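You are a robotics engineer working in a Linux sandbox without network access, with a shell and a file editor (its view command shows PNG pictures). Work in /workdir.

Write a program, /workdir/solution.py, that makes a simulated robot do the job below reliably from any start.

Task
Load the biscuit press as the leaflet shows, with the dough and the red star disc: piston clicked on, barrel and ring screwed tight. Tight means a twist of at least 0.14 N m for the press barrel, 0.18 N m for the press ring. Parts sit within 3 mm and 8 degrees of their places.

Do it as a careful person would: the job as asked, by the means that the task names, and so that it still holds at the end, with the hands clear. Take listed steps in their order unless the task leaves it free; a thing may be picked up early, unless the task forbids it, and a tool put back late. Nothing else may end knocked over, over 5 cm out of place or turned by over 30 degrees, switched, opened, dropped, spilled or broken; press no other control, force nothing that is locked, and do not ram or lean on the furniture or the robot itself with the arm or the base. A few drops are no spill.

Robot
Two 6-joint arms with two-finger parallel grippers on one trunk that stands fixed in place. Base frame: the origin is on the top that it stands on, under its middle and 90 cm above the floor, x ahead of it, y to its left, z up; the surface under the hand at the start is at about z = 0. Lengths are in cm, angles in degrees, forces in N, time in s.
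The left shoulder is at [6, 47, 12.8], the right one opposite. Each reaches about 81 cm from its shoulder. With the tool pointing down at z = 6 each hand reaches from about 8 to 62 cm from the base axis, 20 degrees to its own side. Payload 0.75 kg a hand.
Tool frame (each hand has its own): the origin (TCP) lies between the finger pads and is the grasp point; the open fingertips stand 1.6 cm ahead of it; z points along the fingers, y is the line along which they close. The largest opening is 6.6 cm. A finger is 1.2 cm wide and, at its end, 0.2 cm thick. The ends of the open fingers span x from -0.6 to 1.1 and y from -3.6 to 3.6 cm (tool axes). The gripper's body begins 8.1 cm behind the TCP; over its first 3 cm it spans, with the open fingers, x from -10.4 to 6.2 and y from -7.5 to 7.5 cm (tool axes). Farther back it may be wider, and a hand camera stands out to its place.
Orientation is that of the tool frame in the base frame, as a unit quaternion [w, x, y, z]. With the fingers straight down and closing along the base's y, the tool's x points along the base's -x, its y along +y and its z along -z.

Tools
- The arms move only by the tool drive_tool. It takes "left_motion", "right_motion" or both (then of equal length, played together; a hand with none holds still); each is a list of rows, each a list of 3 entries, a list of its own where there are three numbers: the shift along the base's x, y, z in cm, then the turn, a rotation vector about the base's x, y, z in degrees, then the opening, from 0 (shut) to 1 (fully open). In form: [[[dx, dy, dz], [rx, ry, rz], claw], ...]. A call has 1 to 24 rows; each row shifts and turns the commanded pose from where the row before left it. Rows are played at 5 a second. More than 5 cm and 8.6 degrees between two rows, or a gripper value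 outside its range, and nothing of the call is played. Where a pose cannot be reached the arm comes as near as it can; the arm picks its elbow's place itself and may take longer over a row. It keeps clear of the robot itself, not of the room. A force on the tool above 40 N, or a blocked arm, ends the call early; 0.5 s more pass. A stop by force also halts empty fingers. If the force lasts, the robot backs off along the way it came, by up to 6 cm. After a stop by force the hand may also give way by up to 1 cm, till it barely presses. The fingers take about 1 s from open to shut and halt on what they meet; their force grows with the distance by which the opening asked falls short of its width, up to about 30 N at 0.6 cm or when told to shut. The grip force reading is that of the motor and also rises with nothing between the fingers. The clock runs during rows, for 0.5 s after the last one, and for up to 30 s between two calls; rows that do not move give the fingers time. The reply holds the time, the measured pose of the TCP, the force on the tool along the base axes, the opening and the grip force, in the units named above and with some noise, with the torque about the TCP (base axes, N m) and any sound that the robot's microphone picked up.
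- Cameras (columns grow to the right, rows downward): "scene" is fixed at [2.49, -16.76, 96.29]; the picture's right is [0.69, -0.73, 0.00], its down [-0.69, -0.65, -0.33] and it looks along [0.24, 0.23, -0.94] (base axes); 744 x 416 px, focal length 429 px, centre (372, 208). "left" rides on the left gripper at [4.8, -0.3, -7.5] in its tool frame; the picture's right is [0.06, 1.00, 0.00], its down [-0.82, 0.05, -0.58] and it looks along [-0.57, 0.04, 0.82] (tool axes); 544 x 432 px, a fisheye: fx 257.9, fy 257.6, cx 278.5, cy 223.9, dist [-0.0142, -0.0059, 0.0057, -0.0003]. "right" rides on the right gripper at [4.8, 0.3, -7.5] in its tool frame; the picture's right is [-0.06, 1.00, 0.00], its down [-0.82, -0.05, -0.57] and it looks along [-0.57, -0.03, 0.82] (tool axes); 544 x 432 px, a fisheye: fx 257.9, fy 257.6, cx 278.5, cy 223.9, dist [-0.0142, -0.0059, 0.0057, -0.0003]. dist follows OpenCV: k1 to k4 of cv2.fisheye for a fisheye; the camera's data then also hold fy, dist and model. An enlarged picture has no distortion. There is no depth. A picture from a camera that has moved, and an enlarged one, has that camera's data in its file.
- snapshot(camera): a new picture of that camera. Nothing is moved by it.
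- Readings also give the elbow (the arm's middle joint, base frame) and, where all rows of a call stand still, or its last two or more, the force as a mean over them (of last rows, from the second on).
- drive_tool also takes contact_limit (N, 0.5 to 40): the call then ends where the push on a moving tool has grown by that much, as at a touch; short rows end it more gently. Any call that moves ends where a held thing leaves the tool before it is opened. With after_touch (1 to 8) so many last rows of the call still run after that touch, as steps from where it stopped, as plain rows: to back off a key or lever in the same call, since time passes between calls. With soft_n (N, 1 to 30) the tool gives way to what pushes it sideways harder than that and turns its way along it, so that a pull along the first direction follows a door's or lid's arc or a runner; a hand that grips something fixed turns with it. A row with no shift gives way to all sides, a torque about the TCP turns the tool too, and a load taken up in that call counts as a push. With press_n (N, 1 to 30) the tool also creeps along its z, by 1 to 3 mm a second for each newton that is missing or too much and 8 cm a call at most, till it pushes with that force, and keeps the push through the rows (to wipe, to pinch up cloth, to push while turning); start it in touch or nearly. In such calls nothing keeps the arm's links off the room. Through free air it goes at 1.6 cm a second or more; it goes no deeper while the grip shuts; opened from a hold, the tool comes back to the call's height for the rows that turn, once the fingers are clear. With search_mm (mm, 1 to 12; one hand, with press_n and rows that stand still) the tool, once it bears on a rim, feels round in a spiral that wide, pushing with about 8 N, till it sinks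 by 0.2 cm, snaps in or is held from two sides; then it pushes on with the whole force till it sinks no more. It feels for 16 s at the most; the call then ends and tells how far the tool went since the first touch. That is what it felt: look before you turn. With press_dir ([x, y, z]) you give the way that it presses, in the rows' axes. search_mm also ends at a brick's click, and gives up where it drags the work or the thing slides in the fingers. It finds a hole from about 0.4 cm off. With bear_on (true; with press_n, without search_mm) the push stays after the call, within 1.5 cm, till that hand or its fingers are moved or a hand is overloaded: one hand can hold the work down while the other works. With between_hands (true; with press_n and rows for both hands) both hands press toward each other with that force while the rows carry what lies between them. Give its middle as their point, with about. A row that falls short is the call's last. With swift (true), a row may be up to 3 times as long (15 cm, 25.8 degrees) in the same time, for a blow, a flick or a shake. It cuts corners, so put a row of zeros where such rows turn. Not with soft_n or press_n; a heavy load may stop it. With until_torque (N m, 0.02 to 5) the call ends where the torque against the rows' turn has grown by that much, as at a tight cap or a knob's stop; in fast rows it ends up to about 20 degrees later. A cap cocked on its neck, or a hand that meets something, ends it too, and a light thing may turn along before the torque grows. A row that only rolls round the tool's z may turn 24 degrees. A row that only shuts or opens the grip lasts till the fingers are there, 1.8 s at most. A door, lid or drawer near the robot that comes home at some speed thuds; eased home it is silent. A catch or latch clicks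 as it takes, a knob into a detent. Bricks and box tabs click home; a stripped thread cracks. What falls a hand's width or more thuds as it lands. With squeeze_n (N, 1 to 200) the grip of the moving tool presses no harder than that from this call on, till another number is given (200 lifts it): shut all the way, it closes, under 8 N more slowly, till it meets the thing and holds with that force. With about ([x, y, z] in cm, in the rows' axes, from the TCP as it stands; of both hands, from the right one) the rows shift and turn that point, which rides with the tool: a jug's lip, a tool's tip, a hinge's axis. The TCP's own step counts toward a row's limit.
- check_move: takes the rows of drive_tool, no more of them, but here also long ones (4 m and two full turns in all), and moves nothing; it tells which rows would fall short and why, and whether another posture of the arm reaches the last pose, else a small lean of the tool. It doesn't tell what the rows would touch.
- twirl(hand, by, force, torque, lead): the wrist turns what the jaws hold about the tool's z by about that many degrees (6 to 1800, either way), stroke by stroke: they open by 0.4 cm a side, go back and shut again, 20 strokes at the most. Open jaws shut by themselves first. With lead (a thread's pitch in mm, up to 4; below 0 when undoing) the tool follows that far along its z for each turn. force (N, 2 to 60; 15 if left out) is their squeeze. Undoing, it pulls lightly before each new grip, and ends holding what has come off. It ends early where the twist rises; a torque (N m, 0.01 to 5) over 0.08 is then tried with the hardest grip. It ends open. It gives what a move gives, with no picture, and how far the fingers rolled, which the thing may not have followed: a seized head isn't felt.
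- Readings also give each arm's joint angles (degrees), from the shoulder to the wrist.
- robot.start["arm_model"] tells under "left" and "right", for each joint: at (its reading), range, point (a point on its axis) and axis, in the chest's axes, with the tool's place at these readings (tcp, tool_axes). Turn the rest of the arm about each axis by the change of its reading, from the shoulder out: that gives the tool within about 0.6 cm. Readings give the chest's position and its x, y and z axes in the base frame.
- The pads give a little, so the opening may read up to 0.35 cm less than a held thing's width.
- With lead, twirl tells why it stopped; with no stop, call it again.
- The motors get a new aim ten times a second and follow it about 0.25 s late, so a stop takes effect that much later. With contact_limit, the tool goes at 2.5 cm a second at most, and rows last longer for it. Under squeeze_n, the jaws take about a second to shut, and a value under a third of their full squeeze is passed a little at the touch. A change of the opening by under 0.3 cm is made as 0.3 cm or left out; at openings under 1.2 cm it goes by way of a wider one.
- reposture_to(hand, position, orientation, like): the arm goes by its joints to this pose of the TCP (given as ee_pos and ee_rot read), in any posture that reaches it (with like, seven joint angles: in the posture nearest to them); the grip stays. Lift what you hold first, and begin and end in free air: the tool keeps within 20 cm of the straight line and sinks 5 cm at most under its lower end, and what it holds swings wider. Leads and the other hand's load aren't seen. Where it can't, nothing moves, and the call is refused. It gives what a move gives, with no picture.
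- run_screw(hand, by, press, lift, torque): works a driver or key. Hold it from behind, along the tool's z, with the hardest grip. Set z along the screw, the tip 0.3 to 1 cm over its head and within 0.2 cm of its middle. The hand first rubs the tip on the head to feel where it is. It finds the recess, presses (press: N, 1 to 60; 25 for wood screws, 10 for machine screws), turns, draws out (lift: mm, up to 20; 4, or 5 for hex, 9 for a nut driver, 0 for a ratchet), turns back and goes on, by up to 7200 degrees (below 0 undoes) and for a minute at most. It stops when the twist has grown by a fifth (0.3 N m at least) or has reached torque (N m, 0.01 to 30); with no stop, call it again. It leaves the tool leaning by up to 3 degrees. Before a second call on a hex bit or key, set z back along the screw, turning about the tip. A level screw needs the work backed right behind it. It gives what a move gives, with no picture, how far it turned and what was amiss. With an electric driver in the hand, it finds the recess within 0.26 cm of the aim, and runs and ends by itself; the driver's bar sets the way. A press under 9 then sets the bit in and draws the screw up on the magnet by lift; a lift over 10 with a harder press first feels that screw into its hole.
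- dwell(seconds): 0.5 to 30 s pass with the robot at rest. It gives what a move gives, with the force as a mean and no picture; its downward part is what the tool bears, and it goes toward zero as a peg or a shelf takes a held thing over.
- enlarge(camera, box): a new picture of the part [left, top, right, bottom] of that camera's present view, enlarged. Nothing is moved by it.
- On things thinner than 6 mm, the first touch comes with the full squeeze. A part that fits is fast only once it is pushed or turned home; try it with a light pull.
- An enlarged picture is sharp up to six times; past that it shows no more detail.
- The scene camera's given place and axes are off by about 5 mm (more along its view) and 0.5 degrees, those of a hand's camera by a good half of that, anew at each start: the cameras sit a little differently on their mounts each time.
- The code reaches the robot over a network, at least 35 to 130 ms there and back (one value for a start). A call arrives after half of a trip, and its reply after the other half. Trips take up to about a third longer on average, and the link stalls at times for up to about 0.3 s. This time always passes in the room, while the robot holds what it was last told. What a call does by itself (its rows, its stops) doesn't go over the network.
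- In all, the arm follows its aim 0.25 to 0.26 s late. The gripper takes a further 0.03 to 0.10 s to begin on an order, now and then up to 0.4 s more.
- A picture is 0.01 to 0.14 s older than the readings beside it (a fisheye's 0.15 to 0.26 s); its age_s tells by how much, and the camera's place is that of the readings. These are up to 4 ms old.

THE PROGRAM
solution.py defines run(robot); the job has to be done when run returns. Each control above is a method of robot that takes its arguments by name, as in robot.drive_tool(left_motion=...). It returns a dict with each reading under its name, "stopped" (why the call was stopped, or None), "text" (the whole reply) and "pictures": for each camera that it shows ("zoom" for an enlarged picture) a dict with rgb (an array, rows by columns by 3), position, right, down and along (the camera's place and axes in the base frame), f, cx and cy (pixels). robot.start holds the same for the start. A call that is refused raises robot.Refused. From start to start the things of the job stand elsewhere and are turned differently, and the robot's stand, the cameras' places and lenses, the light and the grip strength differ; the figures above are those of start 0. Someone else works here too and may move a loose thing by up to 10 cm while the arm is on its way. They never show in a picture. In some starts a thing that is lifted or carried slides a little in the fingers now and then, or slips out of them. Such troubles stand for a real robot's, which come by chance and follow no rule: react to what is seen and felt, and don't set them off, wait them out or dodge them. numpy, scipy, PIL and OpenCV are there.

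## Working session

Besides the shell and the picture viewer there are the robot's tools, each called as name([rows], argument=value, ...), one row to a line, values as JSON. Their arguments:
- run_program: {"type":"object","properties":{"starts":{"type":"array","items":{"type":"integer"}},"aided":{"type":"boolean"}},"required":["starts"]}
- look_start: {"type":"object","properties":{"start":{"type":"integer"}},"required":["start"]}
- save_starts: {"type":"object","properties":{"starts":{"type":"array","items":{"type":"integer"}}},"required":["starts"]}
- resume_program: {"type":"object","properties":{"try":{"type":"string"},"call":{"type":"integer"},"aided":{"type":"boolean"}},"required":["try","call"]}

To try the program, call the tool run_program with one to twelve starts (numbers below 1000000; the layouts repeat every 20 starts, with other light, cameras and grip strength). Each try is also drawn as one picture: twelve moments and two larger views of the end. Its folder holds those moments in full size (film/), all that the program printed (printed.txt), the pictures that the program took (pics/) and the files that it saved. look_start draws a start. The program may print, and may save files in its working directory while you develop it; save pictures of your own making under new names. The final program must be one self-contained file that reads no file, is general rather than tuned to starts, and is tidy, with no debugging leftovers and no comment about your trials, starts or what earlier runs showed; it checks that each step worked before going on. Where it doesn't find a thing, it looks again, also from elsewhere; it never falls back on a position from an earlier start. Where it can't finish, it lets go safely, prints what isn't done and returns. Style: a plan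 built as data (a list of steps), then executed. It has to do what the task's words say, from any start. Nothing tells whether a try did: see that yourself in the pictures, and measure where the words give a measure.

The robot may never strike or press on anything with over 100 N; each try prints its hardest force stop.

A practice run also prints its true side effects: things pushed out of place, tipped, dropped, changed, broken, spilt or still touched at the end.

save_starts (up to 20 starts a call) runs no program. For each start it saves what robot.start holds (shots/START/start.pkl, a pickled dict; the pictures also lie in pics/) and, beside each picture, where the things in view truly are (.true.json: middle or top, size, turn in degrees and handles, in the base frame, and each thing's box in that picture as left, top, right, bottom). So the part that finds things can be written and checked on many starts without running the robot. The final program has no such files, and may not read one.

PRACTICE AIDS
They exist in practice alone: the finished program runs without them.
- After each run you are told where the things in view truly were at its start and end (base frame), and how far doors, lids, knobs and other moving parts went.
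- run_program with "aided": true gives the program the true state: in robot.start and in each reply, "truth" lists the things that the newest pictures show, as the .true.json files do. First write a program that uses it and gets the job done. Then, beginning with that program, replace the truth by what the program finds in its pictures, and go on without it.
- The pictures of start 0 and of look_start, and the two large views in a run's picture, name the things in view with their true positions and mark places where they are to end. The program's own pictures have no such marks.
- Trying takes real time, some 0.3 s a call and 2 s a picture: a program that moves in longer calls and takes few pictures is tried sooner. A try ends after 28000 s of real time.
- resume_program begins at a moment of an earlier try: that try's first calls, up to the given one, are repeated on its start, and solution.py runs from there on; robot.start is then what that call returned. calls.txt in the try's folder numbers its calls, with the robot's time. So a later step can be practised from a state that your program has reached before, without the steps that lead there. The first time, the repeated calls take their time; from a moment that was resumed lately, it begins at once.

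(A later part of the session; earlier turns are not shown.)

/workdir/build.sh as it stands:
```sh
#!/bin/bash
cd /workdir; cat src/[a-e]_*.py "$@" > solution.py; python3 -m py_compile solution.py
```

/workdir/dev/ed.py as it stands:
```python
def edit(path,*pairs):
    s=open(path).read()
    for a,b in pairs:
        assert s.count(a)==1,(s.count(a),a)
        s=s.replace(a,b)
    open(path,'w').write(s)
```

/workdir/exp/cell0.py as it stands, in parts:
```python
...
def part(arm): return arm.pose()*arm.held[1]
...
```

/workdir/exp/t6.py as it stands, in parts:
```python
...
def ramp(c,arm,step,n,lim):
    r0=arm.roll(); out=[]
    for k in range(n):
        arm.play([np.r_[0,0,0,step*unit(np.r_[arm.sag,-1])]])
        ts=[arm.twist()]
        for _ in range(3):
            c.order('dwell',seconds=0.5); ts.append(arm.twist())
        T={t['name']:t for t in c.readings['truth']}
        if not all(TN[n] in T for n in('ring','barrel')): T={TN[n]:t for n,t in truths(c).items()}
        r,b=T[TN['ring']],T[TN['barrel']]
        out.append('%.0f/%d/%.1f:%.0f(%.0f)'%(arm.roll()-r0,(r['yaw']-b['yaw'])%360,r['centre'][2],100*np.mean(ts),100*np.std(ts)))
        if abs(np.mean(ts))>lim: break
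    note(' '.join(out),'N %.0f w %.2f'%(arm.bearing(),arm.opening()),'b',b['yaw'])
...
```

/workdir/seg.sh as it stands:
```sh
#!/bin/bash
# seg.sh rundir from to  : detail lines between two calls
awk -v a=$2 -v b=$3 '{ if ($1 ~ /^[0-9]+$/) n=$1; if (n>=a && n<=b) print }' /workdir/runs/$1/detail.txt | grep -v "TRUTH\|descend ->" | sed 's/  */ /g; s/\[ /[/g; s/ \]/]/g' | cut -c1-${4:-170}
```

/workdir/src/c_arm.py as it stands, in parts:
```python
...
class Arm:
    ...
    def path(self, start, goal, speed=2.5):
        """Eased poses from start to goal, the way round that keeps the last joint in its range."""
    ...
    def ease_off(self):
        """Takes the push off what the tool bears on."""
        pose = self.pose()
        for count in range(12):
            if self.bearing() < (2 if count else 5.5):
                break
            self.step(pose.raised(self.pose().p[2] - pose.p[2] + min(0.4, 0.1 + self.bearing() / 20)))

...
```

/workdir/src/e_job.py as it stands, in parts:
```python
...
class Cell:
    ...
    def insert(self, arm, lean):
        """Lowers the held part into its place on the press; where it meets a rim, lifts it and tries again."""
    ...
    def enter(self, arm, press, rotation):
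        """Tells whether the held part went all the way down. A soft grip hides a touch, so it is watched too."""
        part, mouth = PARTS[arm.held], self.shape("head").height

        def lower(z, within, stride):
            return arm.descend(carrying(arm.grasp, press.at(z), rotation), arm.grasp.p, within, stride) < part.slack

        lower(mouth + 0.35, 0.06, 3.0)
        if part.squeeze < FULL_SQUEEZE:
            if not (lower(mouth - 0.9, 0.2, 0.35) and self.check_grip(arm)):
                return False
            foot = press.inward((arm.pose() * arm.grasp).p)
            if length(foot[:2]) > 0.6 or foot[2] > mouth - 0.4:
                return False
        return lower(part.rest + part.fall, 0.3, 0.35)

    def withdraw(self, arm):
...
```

```bash
cd /workdir && ./seg.sh 035_start1001 115 276 150
```

```text
 115 go.move l n2 t117 [16.23 -3.72 15.65] lean [0.12 -0.91] roll 3 N -6.6 T -0.01 w 4.06 g 33 foot [16.17 -3.48 13.08]
 [19] sight mid [15.14 -0.99 6.97] moved [-0.5 -0.06 0.13] tilt [0.25 0.04] match 0.81 seen 0.96
 117 insert.descend l n3 t119 [16.06 -3.76 14.65] lean [0.18 -0.7] roll 3 N -6.4 T -0.00 w 4.06 g 33 foot [16. -3.52 12.08]
 118 insert.descend l n2 t120 [15.99 -3.58 14.11] lean [-0.14 -0.72] roll 3 N -6.7 T -0.02 w 4.06 g 33 foot [15.94 -3.34 11.54]
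 119 insert.descend l n1 t121 [16.03 -3.66 14.11] lean [-0.17 -0.39] roll 3 N -4.2 T -0.02 w 4.06 g 33 foot [15.98 -3.44 11.54]
 120 insert.descend l n1 t121 [15.99 -3.55 14.11] lean [-0.15 -0.72] roll 3 N -1.7 T -0.02 w 4.06 g 32 foot [15.94 -3.32 11.54]
 121 insert.descend l n1 t122 [15.99 -3.63 14.3] lean [-0.16 -0.55] roll 3 N 2.8 T 0.01 w 4.06 g 33 foot [15.94 -3.4 11.73]
 122 insert.descend l n1 t123 [16.03 -3.67 14.25] lean [-0.16 -0.55] roll 3 N 3.5 T -0.04 w 4.06 g 33 foot [15.98 -3.44 11.68]
 123 insert.descend l n1 t124 [16.08 -3.71 13.81] lean [-0.13 -1.04] roll 3 N 3.2 T 0.02 w 4.06 g 33 foot [16.03 -3.46 11.25]
 [20] check_grip mid [16.05 -3.58 12.07] moved [0. 0. -0.] tilt [-0.12 0.02] match 0.76 seen 0.90
 [21] sight_top mid [15.51 -0.89 6.85] moved [-0. 0.06 0.02] tilt [0.18 -0.04] match 0.81 seen 0.86
 126 lower.descend l n8 t126 [15.62 -1.32 11.73] lean [0.1 -1.83] roll 4 N -7.3 T 0.00 w 4.06 g 33 foot [15.56 -1.03 9.17]
 127 lower.descend l n1 t127 [15.58 -1.15 11.74] lean [-0.13 -0.88] roll 4 N -6.7 T -0.05 w 4.06 g 33 foot [15.53 -0.9 9.18]
 128 lower.descend l n1 t128 [15.55 -1.05 11.41] lean [-0.12 -0.88] roll 3 N -6.4 T -0.04 w 4.06 g 33 foot [15.5 -0.81 8.85]
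 129 lower.descend l n1 t128 [15.54 -1.09 11.4] lean [-0.01 -0.22] roll 3 N -3.6 T -0.04 w 4.06 g 33 foot [15.49 -0.88 8.83]
 130 lower.descend l n1 t129 [15.54 -1.09 11.4] lean [-0.09 -0.14] roll 3 N -0.7 T 0.02 w 4.06 g 33 foot [15.49 -0.88 8.83]
 131 lower.descend l n1 t130 [15.54 -1.02 11.36] lean [-0.06 -0.63] roll 3 N 3.3 T -0.00 w 4.06 g 33 foot [15.49 -0.78 8.79]
 132 lower.descend l n1 t130 [15.75 -1.06 11.2] lean [-0.03 -0.96] roll 3 N 5.2 T 0.02 w 4.06 g 32 foot [15.7 -0.82 8.64]
 133 lower.descend l n2 t131 [15.77 -1.27 11.14] lean [0.02 -0.54] roll 4 N 8.8 T 0.02 w 4.06 g 32 foot [15.72 -1.03 8.57]
 134 withdraw.ease_off l n2 t132 [15.78 -1.26 11.14] lean [0.02 -0.54] roll 4 N 2.5 T 0.05 w 4.06 g 32 foot [15.73 -1.03 8.57]
 135 withdraw.ease_off l n1 t133 [15.72 -1.18 11.15] lean [0.13 -0.95] roll 4 N 1.1 T 0.02 w 4.06 g 32 foot [15.66 -0.93 8.59]
 136 withdraw.rise l n2 t134 [15.65 -1.2 11.58] lean [0.21 -1.02] roll 4 N 2.1 T -0.03 w 4.06 g 32 foot [15.59 -0.95 9.02]
 137 withdraw.rise l n2 t135 [15.63 -1.17 11.82] lean [0.22 -1.18] roll 4 N -0.3 T -0.00 w 4.06 g 32 foot [15.57 -0.91 9.26]
 138 withdraw.rise l n2 t136 [15.64 -1.16 12.12] lean [0.23 -1.35] roll 4 N -1.8 T -0.00 w 4.06 g 33 foot [15.57 -0.9 9.56]
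 [22] check_grip mid [15.57 -0.94 10.4] moved [-0.03 0.07 0.02] tilt [3.44 -8.66] match 0.73 seen 0.88
 [23] genexpr mid [15.69 -0.91 6.84] moved [0.18 0.04 0.01] tilt [0.16 -0.1] match 0.82 seen 0.45
 [24] genexpr mid [15.69 -0.91 6.84] moved [0.18 0.05 -1.11] tilt [0.14 -0.07] match 0.82 seen 0.45
 withdraw -> True
 142 insert.move l n5 t138 [15.91 -3.29 14.45] lean [-3.04 6.95] roll 2 N -6.6 T -0.02 w 4.06 g 32 foot [15.92 -3.2 11.88]
 [25] sight mid [15.42 -0.96 6.84] moved [-0.09 -0.01 -0.] tilt [0.87 0.28] match 0.81 seen 1.00
 144 insert.descend l n2 t139 [15.73 -3.02 14.26] lean [-3.78 7.84] roll -1 N -7.0 T 0.02 w 4.06 g 32 foot [15.77 -2.97 11.69]
 145 insert.descend l n1 t140 [15.69 -3. 14.25] lean [-3.69 7.77] roll -1 N -6.4 T 0.01 w 4.06 g 32 foot [15.72 -2.95 11.68]
 146 insert.descend l n1 t141 [15.52 -2.9 14.26] lean [-3.11 7.58] roll -1 N -5.5 T 0.02 w 4.06 g 32 foot [15.53 -2.84 11.68]
 147 insert.descend l n1 t142 [15.72 -2.86 14.27] lean [-3.1 7.58] roll -1 N -3.1 T -0.02 w 4.06 g 33 foot [15.73 -2.8 11.69]
 148 insert.descend l n1 t142 [15.72 -2.87 14.28] lean [-3.11 7.57] roll -1 N -1.2 T -0.03 w 4.06 g 32 foot [15.74 -2.81 11.7]
 149 insert.descend l n1 t143 [15.71 -2.92 14.3] lean [-3.04 7.83] roll -1 N 1.3 T 0.02 w 4.06 g 32 foot [15.72 -2.87 11.72]
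 150 insert.descend l n1 t144 [15.71 -2.93 14.3] lean [-3.09 7.74] roll -0 N 1.5 T 0.02 w 4.06 g 32 foot [15.73 -2.87 11.72]
 151 insert.descend l n1 t144 [15.75 -2.94 14.15] lean [-3.44 7.55] roll -1 N 2.5 T 0.02 w 4.06 g 32 foot [15.77 -2.88 11.58]
 [26] check_grip mid [15.74 -2.99 12.43] moved [-0.01 0.01 0.] tilt [-0.1 0.35] match 0.69 seen 0.88
 [27] sight_top mid [15.43 -0.93 6.83] moved [0. 0. -0.01] tilt [0.55 0.07] match 0.80 seen 0.91
 154 lower.descend l n6 t147 [15.32 -1.12 12.04] lean [-3.26 6.67] roll -1 N -7.6 T 0.05 w 4.06 g 32 foot [15.33 -1.01 9.47]
 155 lower.descend l n1 t147 [15.44 -0.98 11.86] lean [-3.3 7.65] roll -0 N -6.0 T 0.00 w 4.06 g 32 foot [15.46 -0.91 9.29]
 156 lower.descend l n1 t148 [15.4 -0.99 11.8] lean [-3.18 7.82] roll -1 N -5.8 T -0.06 w 4.06 g 32 foot [15.41 -0.93 9.23]
 157 lower.descend l n1 t149 [15.4 -0.99 11.81] lean [-3.18 7.82] roll -1 N -2.9 T -0.01 w 4.06 g 32 foot [15.41 -0.93 9.24]
 158 lower.descend l n1 t150 [15.4 -0.99 11.81] lean [-3.2 7.81] roll -1 N -1.4 T 0.01 w 4.06 g 32 foot [15.41 -0.93 9.24]
 159 lower.descend l n1 t150 [15.49 -0.95 11.79] lean [-3.45 7.87] roll -1 N 0.6 T 0.02 w 4.06 g 32 foot [15.51 -0.9 9.22]
 160 lower.descend l n1 t151 [15.49 -0.9 11.76] lean [-3.47 7.47] roll -1 N 1.7 T 0.00 w 4.06 g 32 foot [15.51 -0.83 9.18]
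 161 lower.descend l n1 t152 [15.43 -0.91 11.65] lean [-3.22 7.41] roll -1 N 3.3 T -0.00 w 4.06 g 32 foot [15.44 -0.83 9.07]
 162 lower.descend l n1 t152 [15.41 -0.91 11.52] lean [-3.21 7.25] roll -1 N 4.8 T -0.06 w 4.06 g 32 foot [15.42 -0.83 8.94]
 163 lower.descend l n1 t153 [15.44 -1.14 11.57] lean [-3.26 7.39] roll -1 N 3.6 T 0.01 w 4.06 g 32 foot [15.45 -1.06 8.99]
 164 lower.descend l n1 t154 [15.46 -1.18 11.48] lean [-3.34 7.8] roll -1 N 0.3 T 0.00 w 4.06 g 32 foot [15.47 -1.12 8.9]
 165 lower.descend l n1 t155 [15.46 -1.12 11.35] lean [-3.32 7.64] roll -1 N -0.1 T 0.05 w 4.06 g 32 foot [15.47 -1.05 8.77]
 166 lower.descend l n1 t156 [15.42 -0.98 11.34] lean [-3.33 7.8] roll -1 N -3.5 T -0.03 w 4.03 g 32 foot [15.43 -0.92 8.76]
 167 lower.descend l n1 t156 [15.41 -0.91 11.33] lean [-3.23 7.57] roll -1 N 0.9 T 0.01 w 4.03 g 32 foot [15.42 -0.84 8.75]
 168 lower.descend l n1 t157 [15.44 -0.92 11.26] lean [-3.26 7.57] roll -1 N 5.8 T 0.02 w 4.03 g 32 foot [15.45 -0.85 8.68]
 169 lower.descend l n1 t158 [15.51 -1.05 11.21] lean [-3.43 7.87] roll -1 N 7.1 T 0.02 w 4.03 g 32 foot [15.53 -0.99 8.63]
 170 lower.descend l n1 t159 [15.53 -1.09 11.17] lean [-3.43 8.03] roll -1 N 10.4 T 0.03 w 4.03 g 32 foot [15.55 -1.04 8.59]
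 171 withdraw.ease_off l n2 t160 [15.52 -0.99 10.69] lean [-3.36 7.23] roll -1 N 3.0 T -0.05 w 4.03 g 32 foot [15.53 -0.9 8.12]
 172 withdraw.ease_off l n1 t160 [15.51 -1.07 10.59] lean [-3.23 7.57] roll -1 N 0.1 T -0.05 w 4.03 g 32 foot [15.52 -1. 8.02]
 173 withdraw.rise l n2 t162 [15.46 -0.96 10.59] lean [-3.2 7.25] roll -1 N -4.2 T -0.06 w 4.03 g 32 foot [15.47 -0.87 8.02]
 174 withdraw.rise l n2 t162 [15.46 -0.93 10.96] lean [-3.19 6.93] roll -1 N -3.4 T -0.02 w 4.03 g 32 foot [15.47 -0.83 8.39]
 175 withdraw.rise l n2 t163 [15.5 -1.07 11.22] lean [-3.11 7.18] roll -0 N -4.7 T 0.05 w 4.03 g 32 foot [15.5 -0.98 8.65]
 176 withdraw.rise l n2 t164 [15.41 -1.16 11.43] lean [-3.04 7.27] roll -1 N -7.6 T 0.01 w 4.03 g 32 foot [15.41 -1.07 8.85]
 177 withdraw.rise l n2 t165 [15.38 -1.19 12.15] lean [-3.19 8.14] roll -1 N -7.8 T 0.02 w 4.03 g 32 foot [15.39 -1.14 9.58]
 [28] check_grip mid [15.39 -1.22 10.47] moved [-0.01 0.04 0.03] tilt [1.06 -2.8] match 0.73 seen 0.87
 [29] genexpr mid [15.46 -0.97 6.82] moved [0.04 -0.04 -0.02] tilt [0.61 0.02] match 0.79 seen 0.58
 [30] genexpr mid [15.46 -0.97 6.82] moved [0.04 -0.04 -1.7] tilt [0.6 0.02] match 0.79 seen 0.59
 withdraw -> True
 181 insert.move l n5 t168 [15.85 -2.77 15.46] lean [-4.55 11.37] roll -1 N -3.6 T -0.01 w 4.03 g 31 foot [15.89 -2.77 12.91]
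 [31] sight mid [15.38 -1. 6.82] moved [-0.04 -0.07 -0.02] tilt [0.72 0.11] match 0.77 seen 1.00
 183 insert.descend l n2 t169 [15.7 -2.87 15.42] lean [-4.54 11.61] roll -3 N -2.4 T -0.00 w 4.03 g 32 foot [15.75 -2.88 12.87]
 184 insert.descend l n2 t170 [15.53 -2.74 14.74] lean [-4.37 11.47] roll -3 N -3.3 T 0.02 w 4.03 g 32 foot [15.57 -2.75 12.2]
 185 insert.descend l n1 t171 [15.46 -2.73 14.71] lean [-4.3 11.39] roll -3 N -1.2 T 0.00 w 4.03 g 32 foot [15.49 -2.73 12.16]
 186 insert.descend l n1 t171 [15.49 -2.72 14.58] lean [-4.28 11.4] roll -3 N 0.9 T -0.02 w 4.03 g 32 foot [15.52 -2.72 12.03]
 187 insert.descend l n1 t172 [15.57 -2.71 14.51] lean [-4.34 11.54] roll -4 N 2.7 T 0.02 w 4.03 g 31 foot [15.6 -2.72 11.96]
 188 insert.descend l n1 t173 [15.61 -2.7 14.37] lean [-4.47 11.36] roll -4 N 3.5 T 0.06 w 4.03 g 31 foot [15.65 -2.71 11.82]
 189 insert.descend l n1 t174 [15.69 -2.53 14.08] lean [-4.55 11.06] roll -3 N 2.5 T -0.04 w 4.03 g 32 foot [15.73 -2.52 11.53]
 [32] check_grip mid [15.72 -2.64 12.38] moved [-0.01 0. -0.] tilt [-0.19 0.06] match 0.65 seen 0.87
 [33] sight_top mid [15.4 -0.99 6.87] moved [-0.02 0. 0.03] tilt [0.31 -0.02] match 0.76 seen 0.94
 192 lower.descend l n5 t176 [15.4 -1.14 11.75] lean [-4.09 9.65] roll -3 N -7.2 T -0.03 w 4.03 g 32 foot [15.42 -1.06 9.2]
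 193 lower.descend l n1 t176 [15.29 -0.92 11.66] lean [-4.1 11.41] roll -4 N -6.2 T 0.03 w 4.03 g 32 foot [15.3 -0.92 9.11]
 194 lower.descend l n1 t177 [15.29 -0.93 11.66] lean [-4.11 11.41] roll -4 N -5.1 T 0.05 w 4.03 g 32 foot [15.3 -0.93 9.11]
 195 lower.descend l n1 t178 [15.46 -0.79 11.64] lean [-4.53 11.11] roll -4 N -2.9 T 0.06 w 4.03 g 32 foot [15.49 -0.78 9.1]
 196 lower.descend l n1 t179 [15.46 -0.87 11.78] lean [-4.68 11.27] roll -4 N -1.7 T 0.06 w 4.03 g 32 foot [15.5 -0.87 9.24]
 197 lower.descend l n1 t179 [15.36 -1.1 12.09] lean [-4.52 11.61] roll -3 N 0.9 T -0.04 w 4.03 g 32 foot [15.4 -1.11 9.54]
 198 lower.descend l n1 t180 [15.31 -1.12 12.1] lean [-4.28 11.71] roll -3 N 2.6 T -0.03 w 4.03 g 33 foot [15.34 -1.14 9.55]
 199 lower.descend l n1 t181 [15.22 -1.11 11.98] lean [-3.88 11.52] roll -3 N 2.6 T 0.04 w 4.03 g 32 foot [15.23 -1.12 9.43]
 200 lower.descend l n1 t182 [15.47 -1.07 11.92] lean [-4.53 11.45] roll -4 N 3.3 T 0.01 w 4.03 g 32 foot [15.5 -1.08 9.38]
 201 lower.descend l n1 t182 [15.39 -0.96 11.69] lean [-4.33 11.31] roll -4 N 4.3 T 0.00 w 4.03 g 32 foot [15.41 -0.96 9.15]
 202 lower.descend l n1 t183 [15.45 -0.99 11.36] lean [-4.34 11.31] roll -3 N 3.2 T -0.03 w 4.03 g 32 foot [15.47 -0.98 8.82]
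 203 lower.descend l n1 t184 [15.44 -0.98 11.27] lean [-4.28 11.22] roll -4 N 9.0 T 0.01 w 4.03 g 32 foot [15.46 -0.97 8.72]
 204 withdraw.ease_off l n2 t185 [15.4 -0.9 10.89] lean [-4.21 10.6] roll -4 N 1.1 T 0.01 w 4.03 g 32 foot [15.41 -0.86 8.34]
 205 withdraw.rise l n2 t186 [15.37 -0.76 10.98] lean [-4.16 10.11] roll -4 N 0.3 T 0.04 w 4.03 g 32 foot [15.38 -0.7 8.43]
 206 withdraw.rise l n2 t187 [15.42 -0.9 11.31] lean [-4.18 10.27] roll -4 N -0.8 T 0.02 w 4.03 g 31 foot [15.44 -0.85 8.76]
 207 withdraw.rise l n2 t188 [15.42 -0.89 11.51] lean [-4.17 10.11] roll -4 N -3.0 T 0.02 w 4.03 g 32 foot [15.44 -0.83 8.96]
 208 withdraw.rise l n2 t189 [15.37 -0.9 11.63] lean [-4.1 10.2] roll -4 N -6.6 T -0.03 w 4.03 g 32 foot [15.38 -0.85 9.08]
 209 withdraw.rise l n2 t190 [15.39 -1.01 12.04] lean [-4.11 10.52] roll -3 N -6.3 T -0.03 w 4.03 g 32 foot [15.41 -0.98 9.5]
 210 withdraw.rise l n1 t190 [15.43 -1.04 12.32] lean [-4.14 10.85] roll -3 N -8.1 T -0.05 w 4.03 g 32 foot [15.45 -1.01 9.77]
 [34] check_grip mid [15.43 -1.1 10.65] moved [-0. 0.01 0.01] tilt [0.5 -1.28] match 0.70 seen 0.86
 [35] genexpr mid [15.4 -0.91 6.84] moved [-0.01 0.09 0.01] tilt [0.37 -0.05] match 0.78 seen 0.62
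 [36] genexpr mid [15.4 -0.91 6.86] moved [-0.01 0.09 -1.34] tilt [0.37 -0.02] match 0.78 seen 0.62
 withdraw -> True
 214 insert.move l n5 t192 [15.67 -2.49 16.26] lean [-4.92 13.31] roll -4 N 2.1 T 0.02 w 4.03 g 32 foot [15.71 -2.55 13.73]
 [37] sight mid [15.41 -0.95 6.8] moved [-0.01 0.05 -0.04] tilt [0.32 0.] match 0.81 seen 1.00
 216 insert.descend l n3 t194 [15.59 -2.72 15.87] lean [-4.92 13.29] roll -4 N 3.5 T 0.03 w 4.03 g 31 foot [15.63 -2.78 13.33]
 217 insert.descend l n3 t195 [15.57 -2.57 15.05] lean [-4.79 12.2] roll -4 N 2.5 T 0.01 w 4.03 g 32 foot [15.61 -2.58 12.51]
 218 insert.descend l n2 t196 [15.55 -2.66 14.83] lean [-4.79 12.2] roll -4 N 3.9 T -0.01 w 4.03 g 32 foot [15.58 -2.67 12.29]
 219 insert.descend l n1 t197 [15.55 -2.62 14.19] lean [-4.64 12.37] roll -4 N 1.6 T -0.04 w 4.03 g 32 foot [15.58 -2.63 11.65]
 [38] check_grip mid [15.59 -2.73 12.5] moved [-0. -0. -0.] tilt [0.04 0.22] match 0.61 seen 0.86
 [39] sight_top mid [15.42 -0.94 6.85] moved [-0.01 0.03 0.01] tilt [0.21 -0.04] match 0.79 seen 0.98
 222 lower.descend l n6 t200 [15.48 -0.89 11.8] lean [-4.44 11.12] roll -4 N -6.4 T 0.04 w 4.03 g 32 foot [15.5 -0.84 9.26]
 223 lower.descend l n1 t200 [15.45 -0.92 11.56] lean [-4.59 12.54] roll -4 N -5.5 T -0.02 w 4.03 g 32 foot [15.48 -0.94 9.02]
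 224 lower.descend l n1 t201 [15.5 -0.9 11.61] lean [-4.64 12.69] roll -4 N -7.2 T 0.06 w 4.03 g 31 foot [15.53 -0.93 9.07]
 225 lower.descend l n1 t202 [15.51 -0.82 11.6] lean [-4.84 12.49] roll -5 N -2.6 T 0.03 w 4.03 g 32 foot [15.55 -0.84 9.06]
 226 lower.descend l n1 t203 [15.51 -0.82 11.6] lean [-4.73 12.59] roll -4 N -0.8 T 0.01 w 4.03 g 32 foot [15.54 -0.85 9.06]
 227 lower.descend l n1 t203 [15.56 -1. 11.63] lean [-4.91 13.07] roll -4 N 1.7 T 0.02 w 4.03 g 32 foot [15.6 -1.05 9.09]
 228 lower.descend l n1 t204 [15.48 -0.87 11.44] lean [-4.68 12.44] roll -4 N 2.2 T 0.04 w 4.03 g 32 foot [15.51 -0.89 8.9]
 229 lower.descend l n1 t205 [15.45 -0.9 11.27] lean [-4.68 12.45] roll -4 N 7.2 T 0.02 w 4.03 g 32 foot [15.49 -0.92 8.73]
 230 lower.descend l n1 t206 [15.42 -0.99 11.2] lean [-4.67 12.62] roll -4 N 9.6 T 0.04 w 4.03 g 32 foot [15.46 -1.01 8.66]
 231 withdraw.ease_off l n2 t206 [15.41 -0.97 11.17] lean [-4.58 12.55] roll -4 N 6.6 T -0.02 w 4.03 g 32 foot [15.44 -0.99 8.63]
 232 withdraw.ease_off l n2 t207 [15.41 -0.86 11.08] lean [-4.62 11.97] roll -4 N 2.1 T -0.06 w 4.03 g 32 foot [15.44 -0.86 8.54]
 233 withdraw.ease_off l n1 t208 [15.5 -0.93 11.21] lean [-4.53 12.06] roll -4 N 2.3 T -0.04 w 4.03 g 32 foot [15.53 -0.93 8.67]
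 234 withdraw.ease_off l n1 t209 [15.55 -1.07 11.27] lean [-4.59 12.55] roll -4 N -2.4 T 0.05 w 4.03 g 32 foot [15.58 -1.09 8.73]
 235 withdraw.rise l n2 t210 [15.55 -1.01 11.42] lean [-4.56 12.22] roll -4 N -1.9 T 0.02 w 4.03 g 32 foot [15.58 -1.02 8.88]
 236 withdraw.rise l n2 t211 [15.57 -1.04 11.59] lean [-4.48 12.31] roll -4 N -4.1 T -0.03 w 4.03 g 32 foot [15.59 -1.06 9.05]
 237 withdraw.rise l n2 t212 [15.6 -1.14 11.78] lean [-4.49 12.31] roll -4 N -7.3 T 0.01 w 4.03 g 32 foot [15.63 -1.15 9.24]
 238 withdraw.rise l n2 t213 [15.59 -1.09 12.08] lean [-4.49 12.31] roll -4 N -6.9 T 0.06 w 4.03 g 32 foot [15.62 -1.1 9.54]
 239 withdraw.rise l n1 t213 [15.62 -1.12 12.37] lean [-5.07 12.49] roll -4 N -6.2 T 0.05 w 4.03 g 32 foot [15.67 -1.14 9.83]
 [40] check_grip mid [15.66 -1.23 10.69] moved [-0. 0.01 0.01] tilt [-0.11 -0.87] match 0.69 seen 0.86
 [41] genexpr mid [15.44 -1.1 6.86] moved [0.01 -0.13 0.03] tilt [0.22 -0.01] match 0.76 seen 0.65
 [42] genexpr mid [15.43 -1.1 6.85] moved [0. -0.13 -0.99] tilt [0.21 -0.03] match 0.77 seen 0.66
 withdraw -> True
 243 insert.move l n5 t216 [15.58 -2.4 15.89] lean [-5.29 14.44] roll -4 N -2.1 T -0.04 w 4.03 g 32 foot [15.63 -2.48 13.36]
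 [43] sight mid [15.49 -1.11 6.86] moved [0.06 -0.14 0.02] tilt [0.21 0.] match 0.82 seen 1.00
 245 insert.descend l n3 t217 [15.53 -2.53 15.72] lean [-5.03 14.24] roll -4 N 2.7 T -0.05 w 4.03 g 32 foot [15.57 -2.59 13.19]
 246 insert.descend l n2 t218 [15.5 -2.68 14.99] lean [-4.73 13.71] roll -4 N 2.7 T 0.01 w 4.03 g 31 foot [15.53 -2.73 12.46]
 247 insert.descend l n1 t219 [15.53 -2.79 15.04] lean [-4.86 14.09] roll -4 N 4.3 T 0.01 w 4.03 g 32 foot [15.57 -2.86 12.51]
 248 insert.descend l n2 t220 [15.64 -2.8 14.78] lean [-5. 14.08] roll -4 N 3.7 T 0.06 w 4.03 g 32 foot [15.68 -2.86 12.26]
 249 insert.descend l n1 t220 [15.62 -2.56 14.41] lean [-4.96 13.44] roll -5 N 2.9 T 0.03 w 4.03 g 31 foot [15.66 -2.59 11.88]
 250 insert.descend l n1 t221 [15.61 -2.56 14.33] lean [-4.96 13.44] roll -5 N 3.1 T 0.01 w 4.03 g 32 foot [15.64 -2.59 11.8]
 [44] check_grip mid [15.66 -2.71 12.62] moved [0. -0. -0.] tilt [0.12 0.17] match 0.59 seen 0.87
 [45] sight_top mid [15.46 -1.06 6.86] moved [-0.03 0.04 0.02] tilt [0.13 -0.07] match 0.77 seen 0.98
 253 lower.descend l n6 t224 [15.5 -0.96 11.84] lean [-5.02 12.25] roll -5 N -5.9 T 0.07 w 4.03 g 32 foot [15.54 -0.94 9.31]
 254 lower.descend l n1 t225 [15.54 -0.86 11.62] lean [-5.06 13.43] roll -5 N -6.4 T -0.06 w 4.03 g 32 foot [15.59 -0.89 9.09]
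 255 lower.descend l n1 t225 [15.55 -0.85 11.62] lean [-5.07 13.44] roll -5 N -5.1 T -0.09 w 4.03 g 32 foot [15.59 -0.89 9.09]
 256 lower.descend l n1 t226 [15.5 -0.92 11.61] lean [-5.11 13.97] roll -5 N -6.3 T 0.01 w 4.03 g 32 foot [15.53 -0.98 9.08]
 257 lower.descend l n1 t227 [15.41 -0.93 11.61] lean [-4.99 13.92] roll -5 N -7.0 T 0.00 w 4.03 g 31 foot [15.44 -0.99 9.08]
 258 lower.descend l n1 t228 [15.37 -0.81 11.52] lean [-4.85 13.69] roll -5 N -4.5 T 0.01 w 4.03 g 32 foot [15.41 -0.85 8.99]
 259 lower.descend l n1 t228 [15.33 -0.95 11.5] lean [-5.3 13.88] roll -5 N -1.2 T 0.07 w 4.03 g 32 foot [15.38 -1.01 8.97]
 260 lower.descend l n1 t229 [15.33 -0.87 11.4] lean [-5.29 13.88] roll -5 N 0.8 T 0.02 w 4.03 g 32 foot [15.38 -0.93 8.87]
 261 lower.descend l n1 t230 [15.3 -0.81 11.19] lean [-5.01 13.52] roll -5 N 2.4 T -0.04 w 4.03 g 31 foot [15.34 -0.85 8.66]
 262 lower.descend l n1 t231 [15.44 -0.85 10.93] lean [-4.97 13.37] roll -5 N 3.9 T -0.03 w 4.03 g 32 foot [15.47 -0.88 8.4]
 263 lower.descend l n1 t231 [15.44 -1.01 10.74] lean [-4.96 14.08] roll -5 N 5.0 T 0.06 w 4.03 g 32 foot [15.48 -1.08 8.21]
 264 lower.descend l n1 t232 [15.47 -0.98 10.45] lean [-5.18 13.99] roll -5 N 3.6 T 0.05 w 4.03 g 32 foot [15.52 -1.04 7.92]
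 265 lower.descend l n1 t233 [15.46 -0.93 10.22] lean [-5.12 13.59] roll -5 N 4.1 T 0.05 w 4.03 g 32 foot [15.5 -0.98 7.69]
 266 let_go.set_opening l n3 t235 [15.47 -0.97 10.22] lean [-5.13 13.74] roll -5 N 0.5 T 0.03 w 6.60 g 0 foot [15.51 -1.02 7.69]
 267 let_go.rise l n2 t236 [15.45 -0.55 10.16] lean [-5. 12.64] roll -5 N 1.0 T -0.05 w 6.60 g 0
 268 let_go.rise l n2 t237 [15.45 -0.71 10.27] lean [-4.95 12.89] roll -5 N -0.4 T -0.03 w 6.60 g 0
 269 let_go.rise l n2 t238 [15.49 -1.09 10.69] lean [-5.05 13.67] roll -5 N 0.3 T -0.04 w 6.60 g 0
 270 let_go.rise l n2 t238 [15.52 -1.16 10.87] lean [-5.05 13.67] roll -5 N -3.1 T 0.07 w 6.60 g 0
 271 let_go.rise l n2 t239 [15.51 -1. 10.99] lean [-5.03 13.35] roll -5 N -6.2 T 0.04 w 6.60 g 0
 272 let_go.rise l n2 t240 [15.51 -1.03 11.51] lean [-5.33 13.71] roll -5 N -7.6 T 0.02 w 6.60 g 0
 273 let_go.rise l n2 t241 [15.49 -0.95 11.95] lean [-5.24 13.64] roll -5 N -7.9 T 0.08 w 6.60 g 0
 [46] sight_on_press mid [15.48 -1.08 8.6] moved [-0.02 0.02 0.04] tilt [0.12 0.14] match 0.73 seen 1.00
 sight_on_press piston -> 7.74 match 0.73 tilt 0.2
STEP 3_0 click piston call 275 t 241.3
 276 go.move l n3 t243 [15.5 -1.13 16.8] lean [-5.09 13.65] roll -4 N -6.6 T -0.01 w 6.60 g 0
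```

```bash
cd /workdir && cat exp/x1.py; cat exp/r1.py; cat dev/ed.py; ls exp; for d in runs/035_start*; do echo "$d: $(grep -c 'withdraw ->' $d/detail.txt) withdraws; $(grep TROUBLE $d/detail.txt | cut -c1-90 | tr '\n' ';')"; done
```

```text
def _fix(c):
    c.spots={'head':np.array([22.4,-5.9,0]),'dough':np.array([32.5,-17.3,.4]),'disc':np.array([26,-18.2,1.4]),'ring':np.array([27.5,23.1,.4]),'barrel':np.array([36.1,19.9,.4]),'piston':np.array([24.5,14.5,.4])}
RESUME=('/workdir/runs/023_start40/ck_6_1.pkl',8,_fix)
RESUME=None
def run(robot):
    D.log=open('detail.txt','w',buffering=1)
    first=0
    if RESUME: c=restore(robot,RESUME[0]); first=RESUME[1]
    else: c=Cell(Counter(robot))
    D.cell=c
    if RESUME and len(RESUME)>2: RESUME[2](c)
    for k,(step,name) in enumerate(PLAN):
        if k<first: continue
        for attempt in range(ATTEMPTS):
            try:
                if attempt: c.recover()
                checkpoint(c,f'{k}_{attempt}'); detail(f'STEP {k}_{attempt} {step.__name__} {name} call {D.calls} t {c.readings["time"]}')
                step(c,name); break
            except Trouble as e:
                note('TROUBLE',step.__name__,name,str(e)[:90],'call',D.calls); detail(''.join(traceback.format_tb(e.__traceback__)[1:]).replace('\n    ',' | ')); show_truth(c)
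                if 'not to be seen' in str(e) and attempt>1: return
        else: note('GAVE UP'); return
        show_truth(c)
    note('DONE',c.readings['time'],D.calls)
def edit(path,*pairs):
    s=open(path).read()
    for a,b in pairs:
        assert s.count(a)==1,(s.count(a),a)
        s=s.replace(a,b)
    open(path,'w').write(s)
cell0.py
dbg.py
e1.py
e2.py
e3.py
e4.py
e5.py
e6.py
e7.py
r1.py
t1.py
t2.py
t3.py
t4.py
t5.py
t6.py
t7.py
x1.py
x2.py
runs/035_start1001: 4 withdraws; 
runs/035_start1007: 0 withdraws; 
runs/035_start1020: 0 withdraws; 
runs/035_start1021: 0 withdraws; TROUBLE hold_and_tighten ring the ring is not tight call 824;
runs/035_start1022: 0 withdraws; 
runs/035_start1023: 2 withdraws; 
runs/035_start1024: 0 withdraws; 
runs/035_start1025: 0 withdraws; 
runs/035_start1026: 0 withdraws; 
runs/035_start1027: 0 withdraws; 
runs/035_start1029: 0 withdraws; 
runs/035_start1037: 3 withdraws; TROUBLE tighten barrel the barrel is not tight call 547;
```

```bash
cd /workdir && python3 - <<'E'
import sys; sys.path.insert(0,'dev')
from ed import edit
edit('src/e_job.py',("""        return lower(part.rest + part.fall, 0.3, 0.35)
""","""        for _ in range(3):
            if lower(part.rest + part.fall, 0.3, 0.35):
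                return True
            arm.ease_off()
        return False
"""))
E
./build.sh exp/dbg.py exp/r1.py && echo built
```

```text
built
```

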